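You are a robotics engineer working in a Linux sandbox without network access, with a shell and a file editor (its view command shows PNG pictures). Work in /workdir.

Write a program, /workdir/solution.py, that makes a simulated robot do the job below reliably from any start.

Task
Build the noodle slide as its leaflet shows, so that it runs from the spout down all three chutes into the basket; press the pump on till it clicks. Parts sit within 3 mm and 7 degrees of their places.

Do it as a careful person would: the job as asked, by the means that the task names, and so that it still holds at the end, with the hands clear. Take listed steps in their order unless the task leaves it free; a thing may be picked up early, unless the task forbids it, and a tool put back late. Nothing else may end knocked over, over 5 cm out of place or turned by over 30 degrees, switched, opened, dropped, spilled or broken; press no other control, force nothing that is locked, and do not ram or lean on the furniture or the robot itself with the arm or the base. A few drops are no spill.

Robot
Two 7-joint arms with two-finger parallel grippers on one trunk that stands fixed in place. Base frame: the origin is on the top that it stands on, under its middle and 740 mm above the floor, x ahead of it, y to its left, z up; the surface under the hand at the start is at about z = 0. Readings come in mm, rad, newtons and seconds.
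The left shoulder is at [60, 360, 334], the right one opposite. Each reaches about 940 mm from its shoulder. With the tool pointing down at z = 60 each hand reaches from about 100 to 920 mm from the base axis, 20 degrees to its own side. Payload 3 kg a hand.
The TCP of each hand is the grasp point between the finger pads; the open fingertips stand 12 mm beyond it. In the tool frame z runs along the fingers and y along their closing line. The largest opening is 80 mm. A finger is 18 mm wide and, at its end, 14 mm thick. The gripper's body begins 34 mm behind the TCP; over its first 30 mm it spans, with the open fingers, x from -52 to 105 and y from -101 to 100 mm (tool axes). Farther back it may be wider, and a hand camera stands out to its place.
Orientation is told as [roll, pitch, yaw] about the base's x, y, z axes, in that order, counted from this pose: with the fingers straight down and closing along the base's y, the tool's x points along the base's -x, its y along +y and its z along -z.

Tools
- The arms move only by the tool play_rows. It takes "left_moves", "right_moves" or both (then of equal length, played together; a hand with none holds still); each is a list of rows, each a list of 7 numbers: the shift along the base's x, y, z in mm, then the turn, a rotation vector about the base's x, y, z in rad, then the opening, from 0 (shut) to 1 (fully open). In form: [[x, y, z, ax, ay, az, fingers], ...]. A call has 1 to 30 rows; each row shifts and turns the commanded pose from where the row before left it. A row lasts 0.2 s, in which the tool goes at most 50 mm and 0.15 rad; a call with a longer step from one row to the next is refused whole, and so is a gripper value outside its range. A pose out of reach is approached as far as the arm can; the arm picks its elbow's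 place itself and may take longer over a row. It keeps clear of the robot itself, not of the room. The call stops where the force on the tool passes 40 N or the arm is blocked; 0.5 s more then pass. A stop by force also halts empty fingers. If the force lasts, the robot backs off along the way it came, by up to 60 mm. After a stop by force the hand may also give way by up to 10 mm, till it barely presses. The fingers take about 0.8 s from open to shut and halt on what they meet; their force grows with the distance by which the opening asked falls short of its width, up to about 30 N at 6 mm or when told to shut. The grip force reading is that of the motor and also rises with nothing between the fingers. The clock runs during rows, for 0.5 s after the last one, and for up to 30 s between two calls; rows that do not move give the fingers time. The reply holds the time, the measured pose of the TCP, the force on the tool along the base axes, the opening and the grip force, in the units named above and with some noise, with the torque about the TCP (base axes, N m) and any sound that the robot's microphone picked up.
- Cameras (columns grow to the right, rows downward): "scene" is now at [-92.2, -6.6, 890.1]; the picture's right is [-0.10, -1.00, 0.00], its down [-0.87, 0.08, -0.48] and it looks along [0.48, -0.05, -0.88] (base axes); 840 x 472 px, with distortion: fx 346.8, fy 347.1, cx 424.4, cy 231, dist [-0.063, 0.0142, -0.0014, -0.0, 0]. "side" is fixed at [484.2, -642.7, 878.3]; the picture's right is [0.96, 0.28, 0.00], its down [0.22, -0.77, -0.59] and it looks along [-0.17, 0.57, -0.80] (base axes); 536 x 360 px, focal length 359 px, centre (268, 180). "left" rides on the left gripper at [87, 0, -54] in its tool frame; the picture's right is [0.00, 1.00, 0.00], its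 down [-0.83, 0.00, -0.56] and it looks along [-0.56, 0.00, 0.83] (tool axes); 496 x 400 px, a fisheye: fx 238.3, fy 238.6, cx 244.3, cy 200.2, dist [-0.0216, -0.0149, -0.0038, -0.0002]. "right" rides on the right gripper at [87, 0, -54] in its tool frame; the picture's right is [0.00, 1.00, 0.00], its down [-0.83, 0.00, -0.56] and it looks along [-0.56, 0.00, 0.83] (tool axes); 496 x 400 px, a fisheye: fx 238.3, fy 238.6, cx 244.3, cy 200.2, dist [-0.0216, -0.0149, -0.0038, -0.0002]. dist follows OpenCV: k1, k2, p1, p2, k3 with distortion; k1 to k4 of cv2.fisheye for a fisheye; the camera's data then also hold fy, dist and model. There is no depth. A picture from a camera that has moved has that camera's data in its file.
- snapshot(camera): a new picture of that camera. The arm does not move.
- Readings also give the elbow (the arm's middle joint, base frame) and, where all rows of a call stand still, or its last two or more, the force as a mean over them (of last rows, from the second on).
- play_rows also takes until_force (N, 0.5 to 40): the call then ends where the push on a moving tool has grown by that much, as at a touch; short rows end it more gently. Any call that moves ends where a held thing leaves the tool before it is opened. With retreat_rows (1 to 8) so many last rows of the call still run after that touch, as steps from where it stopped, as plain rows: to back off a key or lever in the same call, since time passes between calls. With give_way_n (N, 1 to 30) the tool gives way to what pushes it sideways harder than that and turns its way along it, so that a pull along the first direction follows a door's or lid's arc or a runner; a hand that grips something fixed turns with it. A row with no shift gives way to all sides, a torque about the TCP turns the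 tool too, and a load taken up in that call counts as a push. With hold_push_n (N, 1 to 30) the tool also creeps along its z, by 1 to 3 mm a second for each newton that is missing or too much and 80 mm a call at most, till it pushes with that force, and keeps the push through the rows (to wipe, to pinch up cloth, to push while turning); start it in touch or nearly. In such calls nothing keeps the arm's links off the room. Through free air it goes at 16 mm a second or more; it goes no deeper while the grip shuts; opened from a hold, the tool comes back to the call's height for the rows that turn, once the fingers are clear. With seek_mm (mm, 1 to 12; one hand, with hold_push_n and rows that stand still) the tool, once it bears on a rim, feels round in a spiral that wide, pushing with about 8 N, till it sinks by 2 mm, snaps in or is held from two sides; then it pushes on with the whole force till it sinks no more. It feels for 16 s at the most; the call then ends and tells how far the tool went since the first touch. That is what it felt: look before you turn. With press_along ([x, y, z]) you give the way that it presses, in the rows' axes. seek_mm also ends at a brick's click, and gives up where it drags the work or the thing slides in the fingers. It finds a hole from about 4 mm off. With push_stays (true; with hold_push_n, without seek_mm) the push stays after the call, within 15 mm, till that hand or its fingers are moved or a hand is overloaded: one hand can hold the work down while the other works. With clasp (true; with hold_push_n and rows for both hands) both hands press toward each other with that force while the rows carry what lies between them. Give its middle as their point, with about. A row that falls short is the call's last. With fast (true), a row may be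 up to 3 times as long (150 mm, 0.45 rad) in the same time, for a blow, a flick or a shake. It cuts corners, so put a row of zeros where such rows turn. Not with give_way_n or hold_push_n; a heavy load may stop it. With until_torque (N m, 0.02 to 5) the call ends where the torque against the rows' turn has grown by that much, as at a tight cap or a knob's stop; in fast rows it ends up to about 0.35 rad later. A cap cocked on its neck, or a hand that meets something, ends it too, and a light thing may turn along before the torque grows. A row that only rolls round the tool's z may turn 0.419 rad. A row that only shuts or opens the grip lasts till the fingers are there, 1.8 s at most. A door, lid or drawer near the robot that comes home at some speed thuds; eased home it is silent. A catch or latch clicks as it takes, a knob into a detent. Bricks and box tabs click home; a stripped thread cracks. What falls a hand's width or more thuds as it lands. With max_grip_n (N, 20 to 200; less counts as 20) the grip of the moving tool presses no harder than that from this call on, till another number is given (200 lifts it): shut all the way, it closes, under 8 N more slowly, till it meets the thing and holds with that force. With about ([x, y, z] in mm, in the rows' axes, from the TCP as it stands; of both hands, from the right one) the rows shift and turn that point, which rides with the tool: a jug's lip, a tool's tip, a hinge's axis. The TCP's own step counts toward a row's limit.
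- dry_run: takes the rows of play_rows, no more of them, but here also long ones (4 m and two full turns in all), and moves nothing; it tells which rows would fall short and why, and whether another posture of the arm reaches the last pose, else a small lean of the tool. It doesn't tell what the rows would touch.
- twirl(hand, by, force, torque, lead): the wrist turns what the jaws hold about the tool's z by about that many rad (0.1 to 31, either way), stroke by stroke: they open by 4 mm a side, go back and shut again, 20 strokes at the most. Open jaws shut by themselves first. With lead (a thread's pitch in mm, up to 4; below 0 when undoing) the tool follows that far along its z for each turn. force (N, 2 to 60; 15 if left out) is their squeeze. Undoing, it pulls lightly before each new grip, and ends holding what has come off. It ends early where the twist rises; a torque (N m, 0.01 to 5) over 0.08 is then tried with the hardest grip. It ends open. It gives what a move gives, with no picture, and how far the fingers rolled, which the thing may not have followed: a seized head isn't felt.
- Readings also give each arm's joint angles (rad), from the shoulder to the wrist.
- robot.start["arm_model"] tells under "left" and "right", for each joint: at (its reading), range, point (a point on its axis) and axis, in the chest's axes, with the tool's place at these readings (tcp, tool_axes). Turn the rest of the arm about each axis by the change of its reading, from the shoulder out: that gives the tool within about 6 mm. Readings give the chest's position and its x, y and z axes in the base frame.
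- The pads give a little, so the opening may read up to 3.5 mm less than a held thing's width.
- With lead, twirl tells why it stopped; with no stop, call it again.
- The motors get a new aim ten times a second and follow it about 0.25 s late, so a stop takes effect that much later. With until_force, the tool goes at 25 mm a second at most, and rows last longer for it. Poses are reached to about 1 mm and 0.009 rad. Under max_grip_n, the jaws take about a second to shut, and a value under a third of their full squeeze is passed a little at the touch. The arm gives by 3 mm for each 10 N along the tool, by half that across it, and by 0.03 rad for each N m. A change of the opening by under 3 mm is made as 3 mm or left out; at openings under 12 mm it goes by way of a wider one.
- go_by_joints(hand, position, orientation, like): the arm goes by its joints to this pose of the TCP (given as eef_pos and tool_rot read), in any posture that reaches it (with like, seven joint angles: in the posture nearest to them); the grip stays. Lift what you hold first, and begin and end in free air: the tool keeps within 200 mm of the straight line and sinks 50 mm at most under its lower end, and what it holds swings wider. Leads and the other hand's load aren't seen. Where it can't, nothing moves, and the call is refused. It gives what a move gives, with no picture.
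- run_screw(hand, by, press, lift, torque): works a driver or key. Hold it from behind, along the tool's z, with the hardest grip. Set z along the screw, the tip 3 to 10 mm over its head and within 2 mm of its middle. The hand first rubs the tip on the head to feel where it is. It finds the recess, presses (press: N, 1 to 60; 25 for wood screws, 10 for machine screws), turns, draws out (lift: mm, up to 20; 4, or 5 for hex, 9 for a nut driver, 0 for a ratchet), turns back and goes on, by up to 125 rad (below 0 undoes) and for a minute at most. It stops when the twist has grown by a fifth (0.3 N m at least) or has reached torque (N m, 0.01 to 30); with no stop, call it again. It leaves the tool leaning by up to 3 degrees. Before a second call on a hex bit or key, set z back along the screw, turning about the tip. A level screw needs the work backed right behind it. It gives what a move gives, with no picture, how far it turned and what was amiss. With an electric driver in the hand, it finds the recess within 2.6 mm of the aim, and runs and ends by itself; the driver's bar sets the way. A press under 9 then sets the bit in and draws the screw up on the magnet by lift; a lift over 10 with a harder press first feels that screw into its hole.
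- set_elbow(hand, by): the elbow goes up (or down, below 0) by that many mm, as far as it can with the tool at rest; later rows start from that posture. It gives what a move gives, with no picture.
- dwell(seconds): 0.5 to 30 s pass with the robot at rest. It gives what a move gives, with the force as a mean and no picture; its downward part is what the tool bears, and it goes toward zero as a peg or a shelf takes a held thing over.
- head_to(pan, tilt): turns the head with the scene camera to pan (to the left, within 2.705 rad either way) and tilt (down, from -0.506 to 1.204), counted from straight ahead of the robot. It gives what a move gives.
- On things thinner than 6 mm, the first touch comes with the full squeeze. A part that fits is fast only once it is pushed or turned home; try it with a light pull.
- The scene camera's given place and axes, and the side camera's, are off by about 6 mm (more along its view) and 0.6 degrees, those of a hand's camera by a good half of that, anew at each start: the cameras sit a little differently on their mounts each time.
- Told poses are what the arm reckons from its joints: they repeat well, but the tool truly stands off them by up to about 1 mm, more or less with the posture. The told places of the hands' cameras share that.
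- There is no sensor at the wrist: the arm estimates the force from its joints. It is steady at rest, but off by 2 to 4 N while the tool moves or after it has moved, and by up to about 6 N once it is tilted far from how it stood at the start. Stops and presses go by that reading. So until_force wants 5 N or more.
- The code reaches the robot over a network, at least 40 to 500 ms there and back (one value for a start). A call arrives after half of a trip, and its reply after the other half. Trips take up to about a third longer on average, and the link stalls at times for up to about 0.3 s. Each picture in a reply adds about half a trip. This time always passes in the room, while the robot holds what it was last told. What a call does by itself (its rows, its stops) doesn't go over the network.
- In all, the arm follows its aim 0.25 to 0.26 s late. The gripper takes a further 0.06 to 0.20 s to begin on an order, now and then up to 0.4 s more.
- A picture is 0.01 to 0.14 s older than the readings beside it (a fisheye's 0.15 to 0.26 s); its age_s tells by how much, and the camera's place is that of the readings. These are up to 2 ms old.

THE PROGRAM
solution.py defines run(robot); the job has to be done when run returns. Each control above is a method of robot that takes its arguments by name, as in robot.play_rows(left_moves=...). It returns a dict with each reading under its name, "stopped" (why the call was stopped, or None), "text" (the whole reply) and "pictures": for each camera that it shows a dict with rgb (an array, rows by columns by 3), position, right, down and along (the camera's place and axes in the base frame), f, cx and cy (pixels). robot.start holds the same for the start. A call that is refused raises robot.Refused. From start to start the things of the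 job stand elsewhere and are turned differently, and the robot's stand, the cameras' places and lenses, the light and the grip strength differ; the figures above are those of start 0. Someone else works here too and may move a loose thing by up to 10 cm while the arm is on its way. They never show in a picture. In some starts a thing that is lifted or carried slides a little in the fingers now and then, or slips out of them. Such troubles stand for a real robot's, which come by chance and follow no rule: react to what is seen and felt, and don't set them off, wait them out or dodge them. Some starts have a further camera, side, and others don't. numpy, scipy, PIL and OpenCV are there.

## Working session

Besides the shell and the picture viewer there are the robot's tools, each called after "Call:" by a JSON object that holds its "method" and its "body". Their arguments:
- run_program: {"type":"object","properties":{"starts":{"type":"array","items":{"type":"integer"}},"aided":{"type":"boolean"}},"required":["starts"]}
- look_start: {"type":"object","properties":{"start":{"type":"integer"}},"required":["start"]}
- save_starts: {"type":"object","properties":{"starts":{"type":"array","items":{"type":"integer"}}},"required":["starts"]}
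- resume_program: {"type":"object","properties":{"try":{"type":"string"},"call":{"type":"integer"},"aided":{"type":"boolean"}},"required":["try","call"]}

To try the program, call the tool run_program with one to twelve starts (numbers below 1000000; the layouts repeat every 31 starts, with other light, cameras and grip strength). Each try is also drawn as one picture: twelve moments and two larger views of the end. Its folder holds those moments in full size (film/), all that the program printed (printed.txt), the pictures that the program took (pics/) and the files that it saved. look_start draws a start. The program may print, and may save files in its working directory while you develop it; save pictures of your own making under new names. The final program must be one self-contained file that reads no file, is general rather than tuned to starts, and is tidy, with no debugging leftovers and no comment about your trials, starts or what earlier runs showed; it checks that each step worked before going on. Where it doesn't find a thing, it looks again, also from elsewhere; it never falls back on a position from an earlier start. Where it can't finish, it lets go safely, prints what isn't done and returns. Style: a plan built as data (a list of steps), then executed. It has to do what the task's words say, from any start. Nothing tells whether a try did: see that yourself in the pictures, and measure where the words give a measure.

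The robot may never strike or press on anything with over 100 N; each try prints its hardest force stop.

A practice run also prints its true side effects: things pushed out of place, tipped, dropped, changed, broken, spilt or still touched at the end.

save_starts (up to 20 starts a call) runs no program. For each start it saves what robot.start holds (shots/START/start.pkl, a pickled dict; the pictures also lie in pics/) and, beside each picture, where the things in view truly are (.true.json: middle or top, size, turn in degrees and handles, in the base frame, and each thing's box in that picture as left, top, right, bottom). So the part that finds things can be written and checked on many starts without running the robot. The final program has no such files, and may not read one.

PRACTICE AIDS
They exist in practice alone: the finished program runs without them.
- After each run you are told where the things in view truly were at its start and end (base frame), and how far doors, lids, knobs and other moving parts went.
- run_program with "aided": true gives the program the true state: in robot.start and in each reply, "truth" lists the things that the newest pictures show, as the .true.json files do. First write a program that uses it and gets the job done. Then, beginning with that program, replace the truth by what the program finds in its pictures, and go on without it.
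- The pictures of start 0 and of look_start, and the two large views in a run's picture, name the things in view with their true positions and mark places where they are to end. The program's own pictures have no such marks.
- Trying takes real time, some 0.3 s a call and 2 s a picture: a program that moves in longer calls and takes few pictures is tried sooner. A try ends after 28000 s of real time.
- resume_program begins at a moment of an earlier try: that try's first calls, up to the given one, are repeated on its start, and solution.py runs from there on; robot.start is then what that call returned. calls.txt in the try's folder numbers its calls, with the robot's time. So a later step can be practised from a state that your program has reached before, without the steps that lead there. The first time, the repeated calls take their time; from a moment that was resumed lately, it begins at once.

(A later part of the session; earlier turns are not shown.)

View /workdir/tmp/a.png

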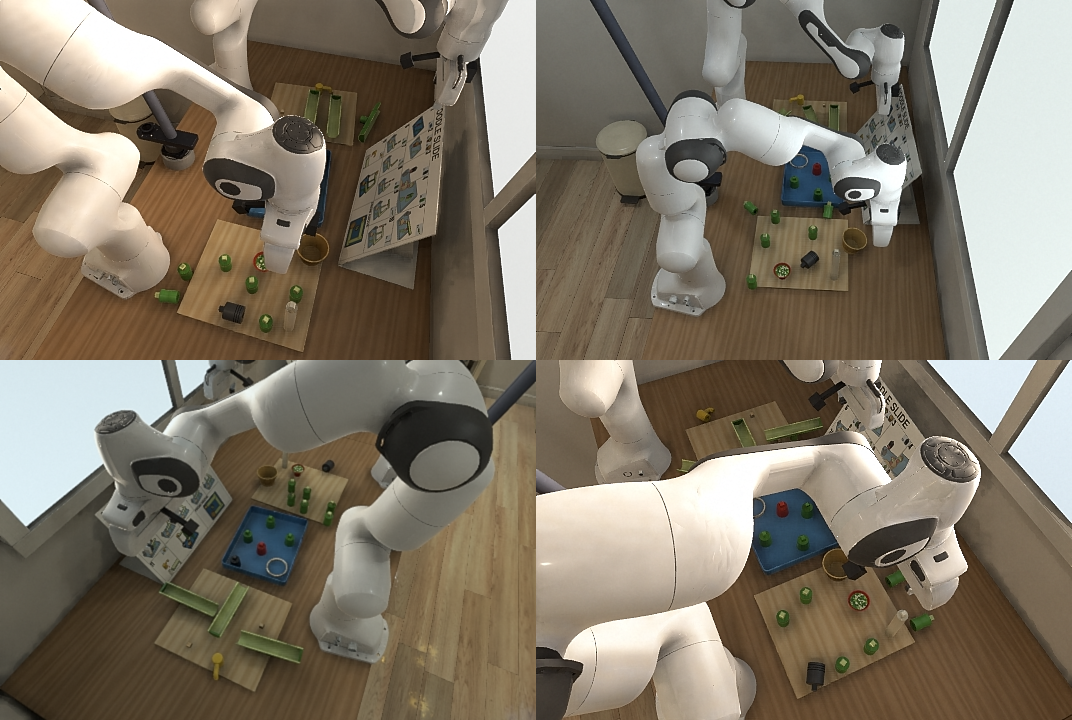

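```bash
cd /workdir && ls && wc -l src/*.py && cat src/a_geometry.py src/b_shapes.py src/b_tkinds.py
```

```text
build.py
cal2.pkl
dev.py
devtail.py
e_1.py
e_2.py
e_3.py
e_res.py
e_survey.py
exp1.py
exp2.py
explib.py
gfit.py
lg.py
mounts.pkl
pics
pv.py
ref.pkl
res.sh
runs
shapes_dev.py
shots
solution.py
src
src_old1
start0
sub.py
t1.py
t10.py
t11.py
t12.py
t13.py
t14.py
t15.py
t16.py
t17.py
t18.py
t19.py
t2.py
t20.py
t21.py
t22.py
t23.py
t24.py
t25.py
t26.py
t27.py
t28.py
t3.py
t30.py
t31.py
t32.py
t4.py
t5.py
t6.py
t7.py
t8.py
t9.py
tmp
tools.py
why.py
why2.py
    99 src/a_geometry.py
   113 src/b_shapes.py
   114 src/b_tkinds.py
   186 src/c_arm.py
    34 src/d_colours.py
    96 src/d_views.py
   154 src/e_fit.py
   145 src/f_find.py
    98 src/g_rig.py
   122 src/h_room.py
   262 src/i_plan.py
   345 src/j_shop.py
   277 src/k_work.py
    77 src/l_job.py
  2122 total
import collections
import functools
import itertools
from dataclasses import dataclass, field, replace

import cv2
import numpy as np
from scipy import ndimage
from scipy.spatial import cKDTree
from scipy.spatial.transform import Rotation

# ---------------------------------------------------------------------------
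# Geometry. Lengths are in mm; a pose is a 4 x 4 matrix.
# ---------------------------------------------------------------------------

X, Y, Z = np.eye(3)
FINGERS_DOWN = np.diag([-1.0, 1.0, -1.0, 1.0])


def unit(v):
    return v / (np.linalg.norm(v, axis=-1, keepdims=True) + 1e-12)


def shift(*offset):
    T = np.eye(4)
    T[:3, 3] = np.ravel(offset)
    return T


def spin(vector):
    """The pose that turns by a rotation vector."""
    T = np.eye(4)
    T[:3, :3] = cv2.Rodrigues(np.array(vector, float))[0]
    return T


def turn(axis, degrees):
    return spin(unit(np.asarray(axis, float)) * np.radians(degrees))


def frame(x, z, origin):
    """The pose with this z axis, and an x axis as near to x as can be."""
    z = unit(np.asarray(z, float))
    y = unit(np.cross(z, x))
    T = shift(origin)
    T[:3, :3] = np.column_stack([np.cross(y, z), y, z])
    return T


def inv(T):
    return np.linalg.inv(T)


def apply(T, points):
    return np.asarray(points) @ T[:3, :3].T + T[:3, 3]


def place_of(T):
    return T[:3, 3]


def nudged(T, step):
    """The pose shifted by step[:3] and turned by step[3:] about its origin."""
    return shift(place_of(T) + step[:3]) @ spin(step[3:]) @ shift(-place_of(T)) @ T


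def step_between(A, B):
    """The step that nudges A onto B."""
    vector = Rotation.from_matrix(B[:3, :3] @ A[:3, :3].T).as_rotvec()
    return np.concatenate([place_of(B) - place_of(A), vector])


def gap_between(A, B):
    """Distance in mm and angle in degrees between two poses."""
    step = step_between(A, B)
    return np.linalg.norm(step[:3]), np.degrees(np.linalg.norm(step[3:]))


def poses_between(A, B, mm, rad):
    """Evenly spaced poses after A, up to B."""
    step = step_between(A, B)
    count = int(max(np.linalg.norm(step[:3]) / mm, np.linalg.norm(step[3:]) / rad)) + 1
    return [nudged(A, step * (i + 1) / count) for i in range(count)]


def yaw_of(T):
    return np.degrees(np.arctan2(T[1, 0] - T[0, 1], T[0, 0] + T[1, 1]))


def tilt_of(T):
    return np.degrees(np.arccos(np.clip(T[2, 2], -1, 1)))


def upright(x, y, z, yaw):
    return shift(x, y, z) @ turn(Z, yaw)


def wrap(angle, period=360.0):
    return (angle + period / 2) % period - period / 2


# ---------------------------------------------------------------------------
# Shapes of the parts. Each has its origin in the middle of its foot, z up.
# ---------------------------------------------------------------------------

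PEG_LENGTH = 14.0
COLOURS = ("green", "blue", "red", "yellow", "dark", "straw", "white", "pale", "any")


class Mesh:
    """Coloured sheets of quads, with samples along their edges (to fit) and on their faces (to collide)."""

    def __init__(self, *sheets, spacing=2.5):
        triangles, edges, colours, skin = [], [], [], {}
        for colour, grid in sheets:
            a, b, c, d = grid[:-1, :-1], grid[:-1, 1:], grid[1:, 1:], grid[1:, :-1]
            normals = unit(np.cross(c - a, d - b))
            triangles += [np.stack(t, axis=2).reshape(-1, 3, 3) for t in ((a, b, c), (a, c, d))]
            rings = np.concatenate([normals[:1], normals, normals[-1:]])
            closed = np.allclose(grid[:, 0], grid[:, -1])
            ends = (normals[:, -1:], normals[:, :1]) if closed else (normals[:, :1], normals[:, -1:])
            columns = np.concatenate([ends[0], normals, ends[1]], axis=1)
            last = -1 if closed else None
            edges += [np.stack([grid[:, :-1], grid[:, 1:], rings[:-1], rings[1:]], axis=2).reshape(-1, 4, 3),
                      np.stack([grid[:-1], grid[1:], columns[:, :-1], columns[:, 1:]], axis=2)[:, :last].reshape(-1, 4, 3)]
            colours += [COLOURS.index(colour)] * (len(edges[-1]) + len(edges[-2]))
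            for quad in np.stack([a, b, c, d], axis=2).reshape(-1, 4, 3):
                sides = np.linalg.norm(quad - np.roll(quad, -1, axis=0), axis=1)
                s, t = (np.linspace(0, 1, int(max(sides[i], sides[i + 2]) / spacing) + 2) for i in (0, 1))
                s, t = s[:, None, None], t[None, :, None]
                patch = (1 - t) * ((1 - s) * quad[0] + s * quad[1]) + t * ((1 - s) * quad[3] + s * quad[2])
                skin.setdefault(colour, []).append(patch.reshape(-1, 3))
        triangles = np.concatenate(triangles)
        normals = np.cross(triangles[:, 1] - triangles[:, 0], triangles[:, 2] - triangles[:, 0])
        solid = np.linalg.norm(normals, axis=1) > 1e-6
        self.triangles, self.normals = triangles[solid], unit(normals[solid])
        self._sample_edges(np.concatenate(edges), np.array(colours), spacing)
        self.patches = {colour: thinned(np.concatenate(points), spacing) for colour, points in skin.items()}
        self.skin = np.concatenate(list(self.patches.values()))
        self.corners = np.unique(self.triangles.reshape(-1, 3).round(3), axis=0)
        self.middle = (self.corners.min(axis=0) + self.corners.max(axis=0)) / 2
        self.radius = np.linalg.norm(self.corners - self.middle, axis=1).max()

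    def _sample_edges(self, edges, colours, spacing):
        length = np.linalg.norm(edges[:, 1] - edges[:, 0], axis=1)
        bend = np.sum(edges[:, 2] * edges[:, 3], axis=1)
        keep = (length > 0.1) & (bend < 0.9999)
        edges, length, bend, colours = edges[keep], length[keep], bend[keep], colours[keep]
        count = np.maximum(np.round(length / spacing), 1).astype(int)
        index = np.repeat(np.arange(len(edges)), count)
        along = np.concatenate([(np.arange(n) + 0.5) / n for n in count])[:, None]
        self.edge_points = edges[index, 0] * (1 - along) + edges[index, 1] * along
        self.edge_spans = ((edges[:, 1] - edges[:, 0]) / count[:, None])[index]
        self.edge_faces = edges[index, 2:]
        self.edge_sharp = bend[index] < 0.8
        self.edge_colours = colours[index]

    def depth(self, eye, rays):
        """How far unit rays from the eye go till they meet the mesh (inf where they miss)."""
        corners = self.triangles - eye
        offsets = np.sum(corners[:, 0] * self.normals, axis=1)
        facing = offsets < 0
        corners, offsets, normals = corners[facing], offsets[facing], self.normals[facing]
        sides = np.cross(corners, np.roll(corners, -1, axis=1)).astype(np.float32)
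        single = rays.astype(np.float32)
        ray, face = np.nonzero((single @ sides[:, 0].T <= 0) & (single @ sides[:, 1].T <= 0)
                               & (single @ sides[:, 2].T <= 0))
        depth = np.full(len(rays), np.inf)
        np.minimum.at(depth, ray, np.abs(offsets[face] / (np.sum(rays[ray] * normals[face], axis=1) - 1e-9)))
        return depth


def thinned(points, spacing):
    """One of the points from each cube of this size."""
    return points[np.unique(np.floor(points / spacing).astype(int), axis=0, return_index=True)[1]]


def lathe(profile, sides=24, sweep=(0, 360)):
    """A profile of (radius, height), listed with the solid on its left, turned about z."""
    radius, height = np.transpose(profile)[:, :, None]
    angle = np.radians(np.linspace(*sweep, sides + 1))
    return np.stack(np.broadcast_arrays(radius * np.cos(angle), radius * np.sin(angle), height), axis=2)


def square(profile):
    """Like lathe, with a square section; the profile gives half widths."""
    return lathe([(r * np.sqrt(2), z) for r, z in profile], 4, (45, 405))


def tray(half_x, half_y, profile):
    """Like lathe, drawn out to a rectangle with round corners."""
    quarters = [lathe(profile, 3, (90 * k, 90 * k + 90)) + [sx * half_x, sy * half_y, 0]
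                for k, (sx, sy) in enumerate([(1, 1), (-1, 1), (-1, -1), (1, -1)])]
    return np.concatenate(quarters + [quarters[0][:, :1]], axis=1)


def peg(z):
    return square([(6, z), (6, z + PEG_LENGTH - 1.5), (4.5, z + PEG_LENGTH), (0, z + PEG_LENGTH)])


def socket():
    """The mouth of the socket in a part's foot."""
    return square([(0, -0.05), (6.4, -0.05), (6.4, 0.05)])


def trough(start, end, outer, inner):
    """The lower half of a pipe that runs along x."""
    angle = np.radians(np.linspace(180, 360, 13))
    arc = np.column_stack([np.zeros(13), np.cos(angle), np.sin(angle)])
    section = np.concatenate([arc * outer, arc[::-1] * inner, arc[:1] * outer])
    core = np.concatenate([arc, arc[::-1], arc[:1]]) * (outer + inner) / 2
    return np.stack([core + X * start, section + X * start, section + X * end, core + X * end])


@dataclass(eq=False)
class Grip:
    """A way to take a part: the pads' middle on the origin of the pose, closing along its y."""
    pose: np.ndarray
    width: float
    pitches: tuple          # degrees by which the hand may lean about the closing line
    cost: float = 0.0
    all_round: bool = True  # it may be turned about the part's axis


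@dataclass(eq=False)
class Kind:
    name: str
    colour: str             # what it is looked for by
    mesh: Mesh
    attitudes: tuple = ((0, 0),)    # (roll, pitch) in degrees, in which it can come to rest
    grips: tuple = ()
    rivals: tuple = ()      # moves of it that leave it looking much the same
    count: int = 1
    round_body: bool = False
    keyed: bool = False     # round, but for a square socket
    top: float = 0.0        # height of the face under its peg
    band: float = 200.0     # it is looked for up to this height
    yaws: tuple = ()        # the ways it can face, if not all


POSTS = {"black post": ("dark", -108.0, 70.0), "red post": ("red", -30.0, 8.0),
         "first green post": ("green", 37.5, -70.0), "second green post": ("green", 90.0, 17.5),
         "third green post": ("green", 2.5, 70.0)}
POST_TOP, BASIN_FLOOR, RING = 36.0, 4.0, (-76.0, -62.0)
CHUTE_AXIS = shift(0, 0, 42.3) @ turn(Y, 5)
TUMBLED = tuple((0, pitch) for pitch in (0, 23, 45, 65, 90, 112))
STEEP, SIDEWAYS = (0, 15, 30, 45), (60, 75, 90, 105, 120, 135, 150, 180)


def cylinder(radius, low, high, sides=24):
    return lathe([(0, low), (radius, low), (radius, high), (0, high)], sides)


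def basin_mesh():
    sheets = [("blue", tray(123.65, 98.25, [(0, 0), (8, 0), (11, 34.3), (8.8, 34.3), (5.8, BASIN_FLOOR)]))]
    for colour, x, y in POSTS.values():
        sheets += [(colour, cylinder(15.45, 0, POST_TOP) + [x, y, 0]), (colour, peg(POST_TOP) + [x, y, 0])]
    around = np.radians(np.arange(-90, 271, 30))
    tube = np.column_stack([32.2 + 2 * np.cos(around), 11.9 + 2 * np.sin(around)])
    return Mesh(*sheets, ("white", lathe(tube) + [*RING, 0]), spacing=3.5)


def leaflet_mesh():
    section = np.array([[0, -97, 5], [0, -95, 4], [0, 56, 265], [0, 54, 266], [0, -97, 5]], float)
    core = np.tile(section[:4].mean(axis=0), (5, 1))
    return Mesh(("white", np.stack([core - X * 210, section - X * 210, section + X * 210, core + X * 210])), spacing=7)


def chute_mesh():
    end_plate = lathe([(0, -87.5), (19.5, -87.5), (19.5, -85.5), (0, -85.5)], 12, (-90, 90))
    return Mesh(("green", apply(CHUTE_AXIS, trough(-87.5, 87.4, 20.0, 16.9))),
                ("green", apply(CHUTE_AXIS @ turn(Y, 90), end_plate)),
                ("green", cylinder(12.7, 0, 23)), spacing=3)


def spout_mesh():
    nozzle = lathe([(0, 12.7), (5.6, 12.7), (5.6, 28.5), (3, 32), (0, 32)], 12) + [42.3, 0, 0]
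    return Mesh(("yellow", cylinder(13.6, 0, 35.7)), ("yellow", nozzle),
                ("yellow", apply(shift(0, 0, 28.2) @ turn(Y, 90), cylinder(5.5, 10, 42, 12))))


def dish_mesh():
    bowl = lathe([(0, 0), (13.9, 0), (13.9, 15.1), (26.9, 34.3), (21, 28.9)])
    return Mesh(("red", bowl), ("any", lathe([(21, 28.9), (0, 28.9)])), ("any", socket()))


def basket_mesh():
    profile = [(0, 0), (28.9, 0), (38, 49.6), (41.1, 50.5), (38.1, 50.6), (26.9, 2.7), (0, 2.7)]
    return Mesh(("straw", lathe(profile, 32)), spacing=3)


def pad_mesh():
    """The back half of a finger's pad, in the tool frame with the hand shut."""
    outline = np.array([[1, 0, -1], [-1, 0, -1], [-1, 0, 1], [1, 0, 1], [1, 0, -1]]) * [9.8, 0, 7.07]
    return Mesh(("dark", np.stack([outline + 3 * Y, outline + 9.2 * Y, 0 * outline + 9.2 * Y]) + 1.33 * Z), spacing=1)


def pegged_kind(name, colour, peg_colour, radius, height, low_grip, **more):
    grips = (Grip(shift(0, 0, height - 8.5), 2 * radius, STEEP), Grip(shift(0, 0, low_grip), 2 * radius, SIDEWAYS),
             Grip(shift(0, 0, height - 10), 2 * radius, SIDEWAYS[:4], 3.0))
    mesh = Mesh((colour, cylinder(radius, 0, height)), (peg_colour, peg(height)), ("any", socket()))
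    end_for_end = shift(0, 0, height) @ turn(X, 180)
    return Kind(name, colour, mesh, grips=grips, rivals=(end_for_end,), round_body=True, keyed=True, top=height, **more)


PAD = Kind("pad", "dark", pad_mesh())
BASIN = Kind("basin", "blue", basin_mesh(), rivals=(turn(Z, 180),))
LEAFLET = Kind("leaflet", "white", leaflet_mesh(), band=50.0, yaws=tuple(range(-120, -59, 4)),
               rivals=tuple(shift(x, 0, 0) for x in range(-190, 191, 20)))
JOINT = pegged_kind("joint", "green", "pale", 15.05, 42.0, 9.5, attitudes=TUMBLED, count=6)
PUMP = pegged_kind("pump", "dark", "dark", 20.0, 45.0, 11, attitudes=TUMBLED)
RISER = pegged_kind("riser", "white", "white", 12.0, 140.0, 80, attitudes=((0, 0), (0, 90)))
DISH = Kind("dish", "red", dish_mesh(), ((0, 0), (0, 30), (0, 69), (0, 180)), round_body=True, keyed=True,
            grips=(Grip(shift(0, 0, 33.5), 53.6, (0, 15, 30)), Grip(shift(0, 0, 5.5), 27.8, (75, 90, 105, 120, 150, 180))))
BASKET = Kind("basket", "straw", basket_mesh(), ((0, 0), (0, 13), (0, 76), (0, 180)), round_body=True,
              grips=(Grip(shift(0, 36, 39) @ turn(X, -12.5), 5.0, STEEP), Grip(shift(0, 0, 9), 63.0, SIDEWAYS, 3.0)))
SPOUT = Kind("spout", "yellow", spout_mesh(),
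             ((0, 0), (0, 22), (0, -22), (25, 0), (-25, 0), (90, 10), (-90, 10), (180, 0)),
             grips=(Grip(shift(0, 0, 26), 27.6, STEEP), Grip(shift(0, 0, 9), 27.6, SIDEWAYS)))
CHUTE = Kind("chute", "green", chute_mesh(),
             ((0, 0), (0, 12), (0, -14), (0, -24), (22, 0), (-22, 0), (80, 0), (-80, 0), (180, -5)),
             grips=(*(Grip(CHUTE_AXIS @ shift(x, 0, -1), 40.0, (0, 15, 30), abs(x) / 20, all_round=False)
                      for x in (0, -20, 20, -40, 40)),
                    Grip(shift(0, 0, 6) @ turn(Z, 90), 25.6, SIDEWAYS, all_round=False)),
             rivals=(turn(Z, 180), CHUTE_AXIS @ turn(Z, 180) @ inv(CHUTE_AXIS)), count=3)
PARTS = (BASKET, DISH, PUMP, SPOUT, CHUTE, JOINT, RISER)
```

```bash
cd /workdir && cat src/c_arm.py src/g_rig.py src/h_room.py
```

```text
# ---------------------------------------------------------------------------
# The robot's own shape and kinematics
# ---------------------------------------------------------------------------

MAX_OPENING = 80.0
CAMERA_ON_TOOL = frame(Y, [-0.5623, 0.0, 0.8269], [86.6, 0.0, -53.4])

# Boxes in the tool frame, as (lowest corner, highest corner).
PALM_BOXES = np.array([
    [[-20, -101, -60], [20, 101, -34]],
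    [[-30, -102, -110], [30, 102, -52]],
    [[-52, -19, -83], [-28, 19, -44]],
    [[-46, -46, -250], [46, 46, -105]],
    [[-32, -92, -162], [32, 100, -105]],
    [[28, -7, -98], [84, 7, -66]],
    [[75, -15, -82], [112, 15, -46]],
], float)
CAMERA_BOXES = [5, 6]
FINGER_BOXES = np.array([
    [[-9, 0, -7], [9, 14.5, 12]],
    [[-10, 3, -17], [10, 21, -7]],
    [[-10.5, 4, -35], [10.5, 26.5, -17]],
], float)
HAND_EXTENT = np.array([[[-52, -102, -250], [112, 102, 12]]], float)
PAD_MIDDLE = 2.0
FAR = 25.0              # gaps count up to here


@functools.lru_cache
def hand_boxes(opening):
    one = FINGER_BOXES + Y * opening / 2
    other = one.copy()
    other[:, :, 1] = -one[:, ::-1, 1]
    return np.concatenate([PALM_BOXES, one, other])


def box_corners(boxes):
    return np.concatenate([list(itertools.product(*box.T)) for box in boxes])


@functools.cache
def hand_skin(opening):
    """Points on the hand's faces."""
    points = []
    for low, high in hand_boxes(opening):
        grid = np.array(list(itertools.product(*(np.linspace(a, b, int((b - a) / 8) + 2) for a, b in zip(low, high)))))
        points.append(grid[((grid == low) | (grid == high)).any(axis=1)])
    return np.concatenate(points)


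def box_distances(points, boxes):
    """How far each point is from the nearest box."""
    points = np.ascontiguousarray(points.T)
    outside = np.maximum(np.maximum(boxes[:, 0, :, None] - points, points - boxes[:, 1, :, None]), 0)
    return np.sqrt((outside * outside).sum(axis=1).min(axis=0))


class Cloud:
    """Points, kept in small clusters so that those near a hand are quickly found."""

    def __init__(self, points):
        self.tree = cKDTree(points)
        self.clusters = points[np.pad(self.tree.indices, (0, -len(points) % 24), "edge")].reshape(-1, 24, 3)
        self.centres = self.clusters.mean(axis=1)
        self.radii = np.linalg.norm(self.clusters - self.centres[:, None], axis=2).max(axis=1)

    def gap(self, tool, opening):
        """The gap to a hand, up to FAR."""
        axes, place, boxes = tool[:3, :3], place_of(tool), hand_boxes(opening)
        near = box_distances((self.centres - place) @ axes, HAND_EXTENT) - self.radii < FAR
        distances, radii = box_distances((self.centres[near] - place) @ axes, boxes), self.radii[near]
        points = self.clusters[near][distances - radii < (distances + radii).min(initial=FAR)].reshape(-1, 3)
        return box_distances((points - place) @ axes, boxes).min(initial=FAR)


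class Arm:
    """Kinematics of one arm, for many postures at once, and balls that enclose its links."""

    def __init__(self, start, side):
        model = start["arm_model"][side]
        chest = shift(start["chest position"])
        chest[:3, :3] = np.transpose(start["chest axes"])
        self.at = np.array(model["at"])
        self.low, self.high = np.transpose(model["range"])
        self.points = apply(chest, model["point"])
        self.axes = unit(np.array(model["axis"]) @ chest[:3, :3].T)
        self.tool = chest @ frame(model["tool_axes"][0], model["tool_axes"][2], model["tcp"])
        self.shoulder = self.points[1]
        self.sense = np.sign(self.axes[0, 2])
        self.twists = np.zeros((7, 4, 4))
        self.twists[:, :3, :3] = np.cross(np.eye(3), self.axes[:, None])
        self.twists[:, :3, 3] = np.cross(self.points, self.axes)
        self._enclose_links()

    def _enclose_links(self):
        _, shoulder, bend, elbow, wrist, _, flange = self.points
        _, pitch2, _, pitch4, roll5, pitch6, _ = self.axes
        upper = unit(bend - shoulder)
        fore = roll5 * np.sign(roll5 @ (wrist - elbow))
        along = self.tool[:3, 2]
        balls = [(0, shoulder - Z * d, 62) for d in (280, 220, 160, 100)]
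        balls += [(0, shoulder - pitch2 * d, 60) for d in (20, 75)]
        balls += [(1, shoulder + pitch2 * d, 60) for d in (20, 75)]
        balls += [(1, shoulder + upper * d, 60) for d in (110, 170)]
        balls += [(2, bend - upper * d, 57) for d in (90, 40)]
        balls += [(2, elbow + pitch4 * d, 55) for d in (15, 60)]
        balls += [(3, elbow - pitch4 * d, 55) for d in (15, 60)]
        balls += [(3, wrist - fore * d, 58) for d in (330, 280)]
        balls += [(4, wrist - fore * a + pitch6 * b, r) for a, b, r in
                  ((220, 0, 60), (175, 45, 50), (120, 80, 36), (70, 88, 36), (0, 45, 58), (0, 78, 54))]
        balls += [(5, wrist, 52), (5, flange - along * 100, 52), (5, flange - along * 140, 52)]
        balls += [(6, flange - along * 40, 48)]
        self.ball_link = np.array([b[0] for b in balls])
        self.ball_centre = np.array([[*b[1], 1.0] for b in balls])
        self.ball_radius = np.array([b[2] for b in balls], float)

    def links(self, q):
        """How each link has moved since the model's readings: (postures, 7, 4, 4)."""
        angle = (np.atleast_2d(q) - self.at)[:, :, None, None]
        moved = np.eye(4) + np.sin(angle) * self.twists + (1 - np.cos(angle)) * (self.twists @ self.twists)
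        for i in range(1, 7):
            moved[:, i] = moved[:, i - 1] @ moved[:, i]
        return moved

    def tools(self, q):
        return self.links(q)[:, 6] @ self.tool

    def balls(self, q):
        return (self.links(q)[:, self.ball_link, :3] @ self.ball_centre[:, :, None])[..., 0]

    def solve(self, q, goals, rounds):
        """Least joint motion from q towards tool poses; also tells which were reached."""
        q = np.array(np.atleast_2d(q), float)
        lever = 250.0
        for k in range(rounds + 1):
            moved = self.links(q)
            tool = moved[:, 6] @ self.tool
            twist = Rotation.from_matrix(goals[..., :3, :3] @ tool[:, :3, :3].transpose(0, 2, 1)).as_rotvec()
            error = np.hstack([(goals[..., :3, 3] - tool[:, :3, 3]) / lever, twist])
            size = np.linalg.norm(error, axis=1, keepdims=True)
            if k == rounds or size.max() < 1e-3:
                break
            axes = (moved[:, :, :3, :3] @ self.axes[:, :, None])[..., 0]
            points = (moved[:, :, :3, :3] @ self.points[:, :, None])[..., 0] + moved[:, :, :3, 3]
            J = np.concatenate([np.cross(axes, tool[:, None, :3, 3] - points) / lever, axes], axis=2)
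            error *= np.minimum(1, 0.5 / (size + 1e-9))
            for _ in range(2):
                normal = J.transpose(0, 2, 1) @ J + 2e-3 * np.eye(6)
                step = (J @ np.linalg.solve(normal, error[:, :, None]))[..., 0]
                pinned = ((q >= self.high) & (step > 0)) | ((q <= self.low) & (step < 0))
                if not pinned.any():
                    break
                J = J * ~pinned[:, :, None]
            q = np.clip(q + step, self.low, self.high)
        return q, size[:, 0] < 5e-3

    def follow(self, q, poses):
        """The postures in which the arm goes through the poses, or None where it can't."""
        postures = []
        for pose in poses:
            (q,), (reached,) = self.solve(q, pose, 5)
            if not reached or self.slack(q) < 0.03:
                return None
            postures.append(q)
        return np.array(postures)

    def postures(self, goals, swings=(0.0, -0.6, 0.6, -1.2, 1.2)):
        """Postures with the elbow swung to either side: (goals, swings, 7), and which reach."""
        goals = np.repeat(np.reshape(goals, (-1, 4, 4)), len(swings), axis=0)
        swing = np.resize(swings, len(goals))
        flange = goals[:, :3, 3] - 200 * goals[:, :3, 2] - self.shoulder
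        bearing = np.arctan2(flange[:, 1], flange[:, 0])
        far = np.clip((np.hypot(flange[:, 0], flange[:, 1]) - 300) / 450, 0, 1)
        yaw = np.arctan2(-goals[:, 1, 0] - goals[:, 0, 1], goals[:, 1, 1] - goals[:, 0, 0])
        middle = (self.low[6] + self.high[6]) / 2
        roll = middle + wrap(self.sense * (bearing - yaw) - middle, 2 * np.pi)
        seeds = np.column_stack([self.sense * bearing + 0.9 * swing, 0.2 + 0.6 * far + 0.3 * np.abs(swing),
                                 -swing, 2.6 - 1.3 * far, 0.7 * swing, np.full(len(goals), 1.0), roll])
        q, reached = self.solve(np.clip(seeds, self.low, self.high), goals, 30)
        return q.reshape(-1, len(swings), 7), reached.reshape(-1, len(swings))

    def slack(self, q):
        """How far the tightest joint is from its end, in rad."""
        return np.minimum(q - self.low, self.high - q).min(axis=-1)


# ---------------------------------------------------------------------------
# The robot's controls
# ---------------------------------------------------------------------------

SIDE = {"left": 1, "right": -1}
OTHER = {"left": "right", "right": "left"}


class Trouble(Exception):
    """Something did not go as planned."""


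class Rig:
    """The robot, in terms of poses and views."""

    def __init__(self, robot):
        self.robot, self.state = robot, dict(robot.start)
        self.arms = {hand: Arm(robot.start, hand) for hand in SIDE}
        self.mounts = {camera: np.eye(4) for camera in ("scene", *SIDE)}
        self.asked = dict.fromkeys(SIDE, MAX_OPENING)
        self.last_moved = "left"
        self.sounds = []

    def call(self, control, **arguments):
        try:
            reply = getattr(self.robot, control)(**arguments)
        except self.robot.Refused as refusal:
            raise Trouble(f"{control} was refused: {refusal}") from None
        if control != "snapshot":
            self.state.update(reply)
        if "heard" in reply:
            self.sounds.append(str(reply["heard"]))
        return reply

    def tool(self, hand):
        pose = shift(self.state[f"{hand}_eef_pos"])
        pose[:3, :3] = Rotation.from_euler("xyz", self.state[f"{hand}_tool_rot"]).as_matrix()
        return pose @ FINGERS_DOWN

    def posture(self, hand):
        return np.array(self.state[f"{hand}_joint angles"])

    def width(self, hand):
        return self.state[f"{hand}_grip_width"]

    def force(self, hand):  #DEV
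        return np.array(self.state[f"{hand}_wrist_force"])  #DEV
  #DEV
    def rows(self, hand, poses):
        fingers = min(1.0, self.asked[hand] / MAX_OPENING)
        return [[*step_between(a, b).tolist(), fingers] for a, b in zip([self.tool(hand), *poses], poses)]

    def play(self, hand, poses, **options):
        """Goes through the poses, one to a row. Returns the last reply."""
        rows, self.last_moved = self.rows(hand, poses), hand
        for first in range(0, len(rows), 30):
            reply = self.call("play_rows", **{f"{hand}_moves": rows[first:first + 30]}, **options)
            if reply["stopped"]:
                break
        return reply

    def slide(self, hand, goal, mm=30.0, **options):
        """Goes straight to a pose, by so many mm a row. Returns why it stopped short, or None."""
        return self.play(hand, poses_between(self.tool(hand), goal, mm, mm / 300) + [goal], **options)["stopped"]

    def settle(self, hand, goal):
        """Goes to a pose close by, and corrects what it misses it by."""
        for _ in range(4):
            self.play(hand, [goal, goal])
            distance, angle = gap_between(self.tool(hand), goal)
            if distance < 0.6 and angle < 0.4:
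                break

    def fingers(self, hand, opening):
        if opening != self.asked[hand]:
            self.asked[hand] = opening
            self.play(hand, [self.tool(hand)] * 2)

    def jump(self, hand, goal, posture):
        angles = Rotation.from_matrix((goal @ FINGERS_DOWN)[:3, :3]).as_euler("xyz")
        self.call("go_by_joints", hand=hand, position=place_of(goal).tolist(), orientation=angles.tolist(),
                  like=posture.tolist())

    def look(self, camera):
        picture = self.call("snapshot", camera=camera)["pictures"][camera]
        hands, balls = [], []
        for hand, arm in self.arms.items():
            boxes = hand_boxes(self.width(hand))
            hands.append((self.tool(hand), np.delete(boxes, CAMERA_BOXES, axis=0) if hand == camera else boxes))
            seen = arm.ball_link < (4 if hand == camera else 7)
            balls.append(np.column_stack([arm.balls(self.posture(hand))[0], arm.ball_radius])[seen])
        told, pads = frame(picture["right"], picture["along"], picture["position"]), []
        if camera in SIDE:
            told = self.tool(camera) @ CAMERA_ON_TOOL
            pads = [Thing(PAD, self.tool(camera) @ turn(Z, a) @ shift(0, self.width(camera) / 2, 0)) for a in (0, 180)]
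        return View(picture, told, self.mounts[camera], hands, np.concatenate(balls), pads)


# ---------------------------------------------------------------------------
# Free space, and paths through it
# ---------------------------------------------------------------------------

FLOOR = 9.0             # just above the boards that the parts lie on
HIGH = 400.0            # a hand at this height is well above everything
TIGHT, ROOMY = 1.5, 16.0
HEAD_STAND = np.concatenate([thinned(cylinder(55, z, z + 1).reshape(-1, 3), 5) for z in range(0, 900, 15)])


@dataclass(eq=False)
class Stance:
    """An arm's hand, its pose, joint angles and opening, and the points of what it holds (in the tool frame)."""
    hand: str
    tool: np.ndarray
    q: np.ndarray
    opening: float = MAX_OPENING
    load: np.ndarray = field(default_factory=lambda: np.zeros((0, 3)))


class Room:
    """What one arm has to keep clear of: the things, the table, the other arm, and all beyond the workplace."""

    def __init__(self, rig, hand, things, other, bounds, floor):
        self.hand, self.arm, self.bounds, self.floor = hand, rig.arms[hand], bounds, floor
        self.middle = np.array([420, bounds[:, 1].mean() + 100 * SIDE[hand]])
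        far_arm = rig.arms[other.hand]
        self.far_balls, self.far_radii = far_arm.balls(other.q)[0], far_arm.ball_radius
        far_hand = apply(other.tool, np.concatenate([hand_skin(round(other.opening)), other.load]))
        cloud = Cloud(np.concatenate([HEAD_STAND, far_hand, *(thing.skin for thing in things)]))
        self.tree, self.hand_gap = cloud.tree, cloud.gap
        self.near = self.arm.ball_link <= 1

    def link_gap(self, q, tools, opening):
        """The least gap of the links to anything, and of the hand to the links, over many postures."""
        balls, radii = self.arm.balls(q), self.arm.ball_radius
        moving = self.arm.ball_link > 1
        centres, sizes = balls[:, moving], radii[moving]
        gaps = [(self.tree.query(centres, distance_upper_bound=100)[0] - sizes).min(),
                (centres[..., 2] - sizes).min() - self.floor,
                (centres[..., :2] - sizes[:, None] - self.bounds[0]).min(),
                (self.bounds[1] - centres[..., :2] - sizes[:, None]).min(),
                (np.linalg.norm(centres[:, :, None] - self.far_balls, axis=3) - sizes[:, None] - self.far_radii).min() - 5]
        for tool, own in zip(tools, balls):
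            others = apply(inv(tool), np.concatenate([own[self.near], self.far_balls]))
            gaps.append((box_distances(others, hand_boxes(opening)) - np.concatenate([radii[self.near], self.far_radii])).min() - 5)
        return min(gaps)

    def is_clear(self, stance, tools, margin):
        """Whether the hand and its load keep a margin at all these poses."""
        corners = box_corners(hand_boxes(stance.opening))
        for tool in tools:
            extent, load = apply(tool, corners), apply(tool, stance.load)
            if (min(extent[:, 2].min(), load[:, 2].min(initial=np.inf)) < self.floor + margin
                    or (extent[:, :2] < self.bounds[0]).any() or (extent[:, :2] > self.bounds[1]).any()
                    or self.hand_gap(tool, stance.opening) < margin
                    or self.tree.query(load, distance_upper_bound=margin)[0].min(initial=np.inf) < margin):
                return False
        return True

    def postures(self, tool, opening, like=None, margin=10):
        """Good joint angles for a tool pose, best first, as (cost, angles)."""
        (options,), (reached,) = self.arm.postures(tool)
        found = []
        for q in options[reached]:
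            cost = 12 * max(0.0, 0.27 - self.arm.slack(q)) + 0.7 * abs(q[2]) + 0.3 * abs(q[4]) + 2 * max(0.0, 1.8 - q[3])
            if self.arm.slack(q) > 0.06 and self.link_gap(q, [tool], opening) > margin:
                found.append((cost + (0 if like is None else 0.3 * np.abs(q - like).sum()), q))
        return sorted(found, key=lambda entry: entry[0])

    def ascent(self, stance, height):
        """Up to a height, if need be slanting towards the middle: the poses and the angles at the top, or None."""
        rise = max(0.0, height - stance.tool[2, 3])
        for share, straight in ((0, rise), (0.3, 0.4 * rise), (0.3, 0), (0.6, 0.4 * rise), (0.6, 0)):
            corner = raised(stance.tool, straight)
            top = shift(*(self.middle - place_of(stance.tool)[:2]) * share, rise) @ stance.tool
            first, second = evenly([stance.tool, corner]), evenly([corner, top]) if share else []
            postures = self.arm.follow(stance.q, first + second)
            if (postures is not None and self.link_gap(postures, first + second, stance.opening) > 0
                    and self.is_clear(stance, first, TIGHT) and self.is_clear(stance, second[1:], ROOMY / 2)):
                return first + second, postures[-1]
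        return None

    def path(self, start, goal, q):
        """Up, across and down to a tool pose: the poses on the way and the stance at the end, or None."""
        end = Stance(start.hand, goal, q, start.opening, start.load)
        for lift in (0, 30, 70, 120, 180, 250):
            height = min(start.tool[2, 3], goal[2, 3]) + lift
            rising = self.ascent(start, height)
            sinking = rising and self.ascent(end, height)
            if not sinking:
                continue
            up, over = rising[0][-1], sinking[0][-1]
            arc = self.arm.tools(np.linspace(rising[1], sinking[1], 8))
            arc = [nudged(pose, step_between(arc[0], up) * (1 - t) + step_between(arc[-1], over) * t)
                   for pose, t in zip(arc, np.linspace(0, 1, 8))]
            across = evenly(arc)
            near = [min(gap_between(pose, tool)[0] for tool in (start.tool, goal)) < 15 for pose in across]
            if all(self.is_clear(start, [pose], TIGHT if close else ROOMY) for pose, close in zip(across, near)):
                poses = rising[0] + across + sinking[0][-2::-1] + [goal]
                postures = self.arm.follow(start.q, poses)
                if postures is not None and self.link_gap(postures[::2], poses[::2], start.opening) > 0:
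                    return poses, Stance(start.hand, goal, postures[-1], start.opening, start.load)
        return None


def raised(pose, height):
    return shift(0, 0, height) @ pose


def backed(tool, distance):
    return tool @ shift(0, 0, -distance)


def evenly(poses, mm=35.0, rad=0.12):
    """Poses a row apart along the line through the given ones."""
    steps = [step_between(a, b) for a, b in zip(poses, poses[1:])]
    rows = np.cumsum([0] + [max(np.linalg.norm(s[:3]) / mm, np.linalg.norm(s[3:]) / rad, 1e-6) for s in steps])
    places = np.interp(np.linspace(0, rows[-1], int(rows[-1]) + 2)[1:-1], rows, np.arange(len(poses)))
    return [nudged(poses[int(t)], steps[int(t)] * (t % 1)) for t in places] + [poses[-1]]
```

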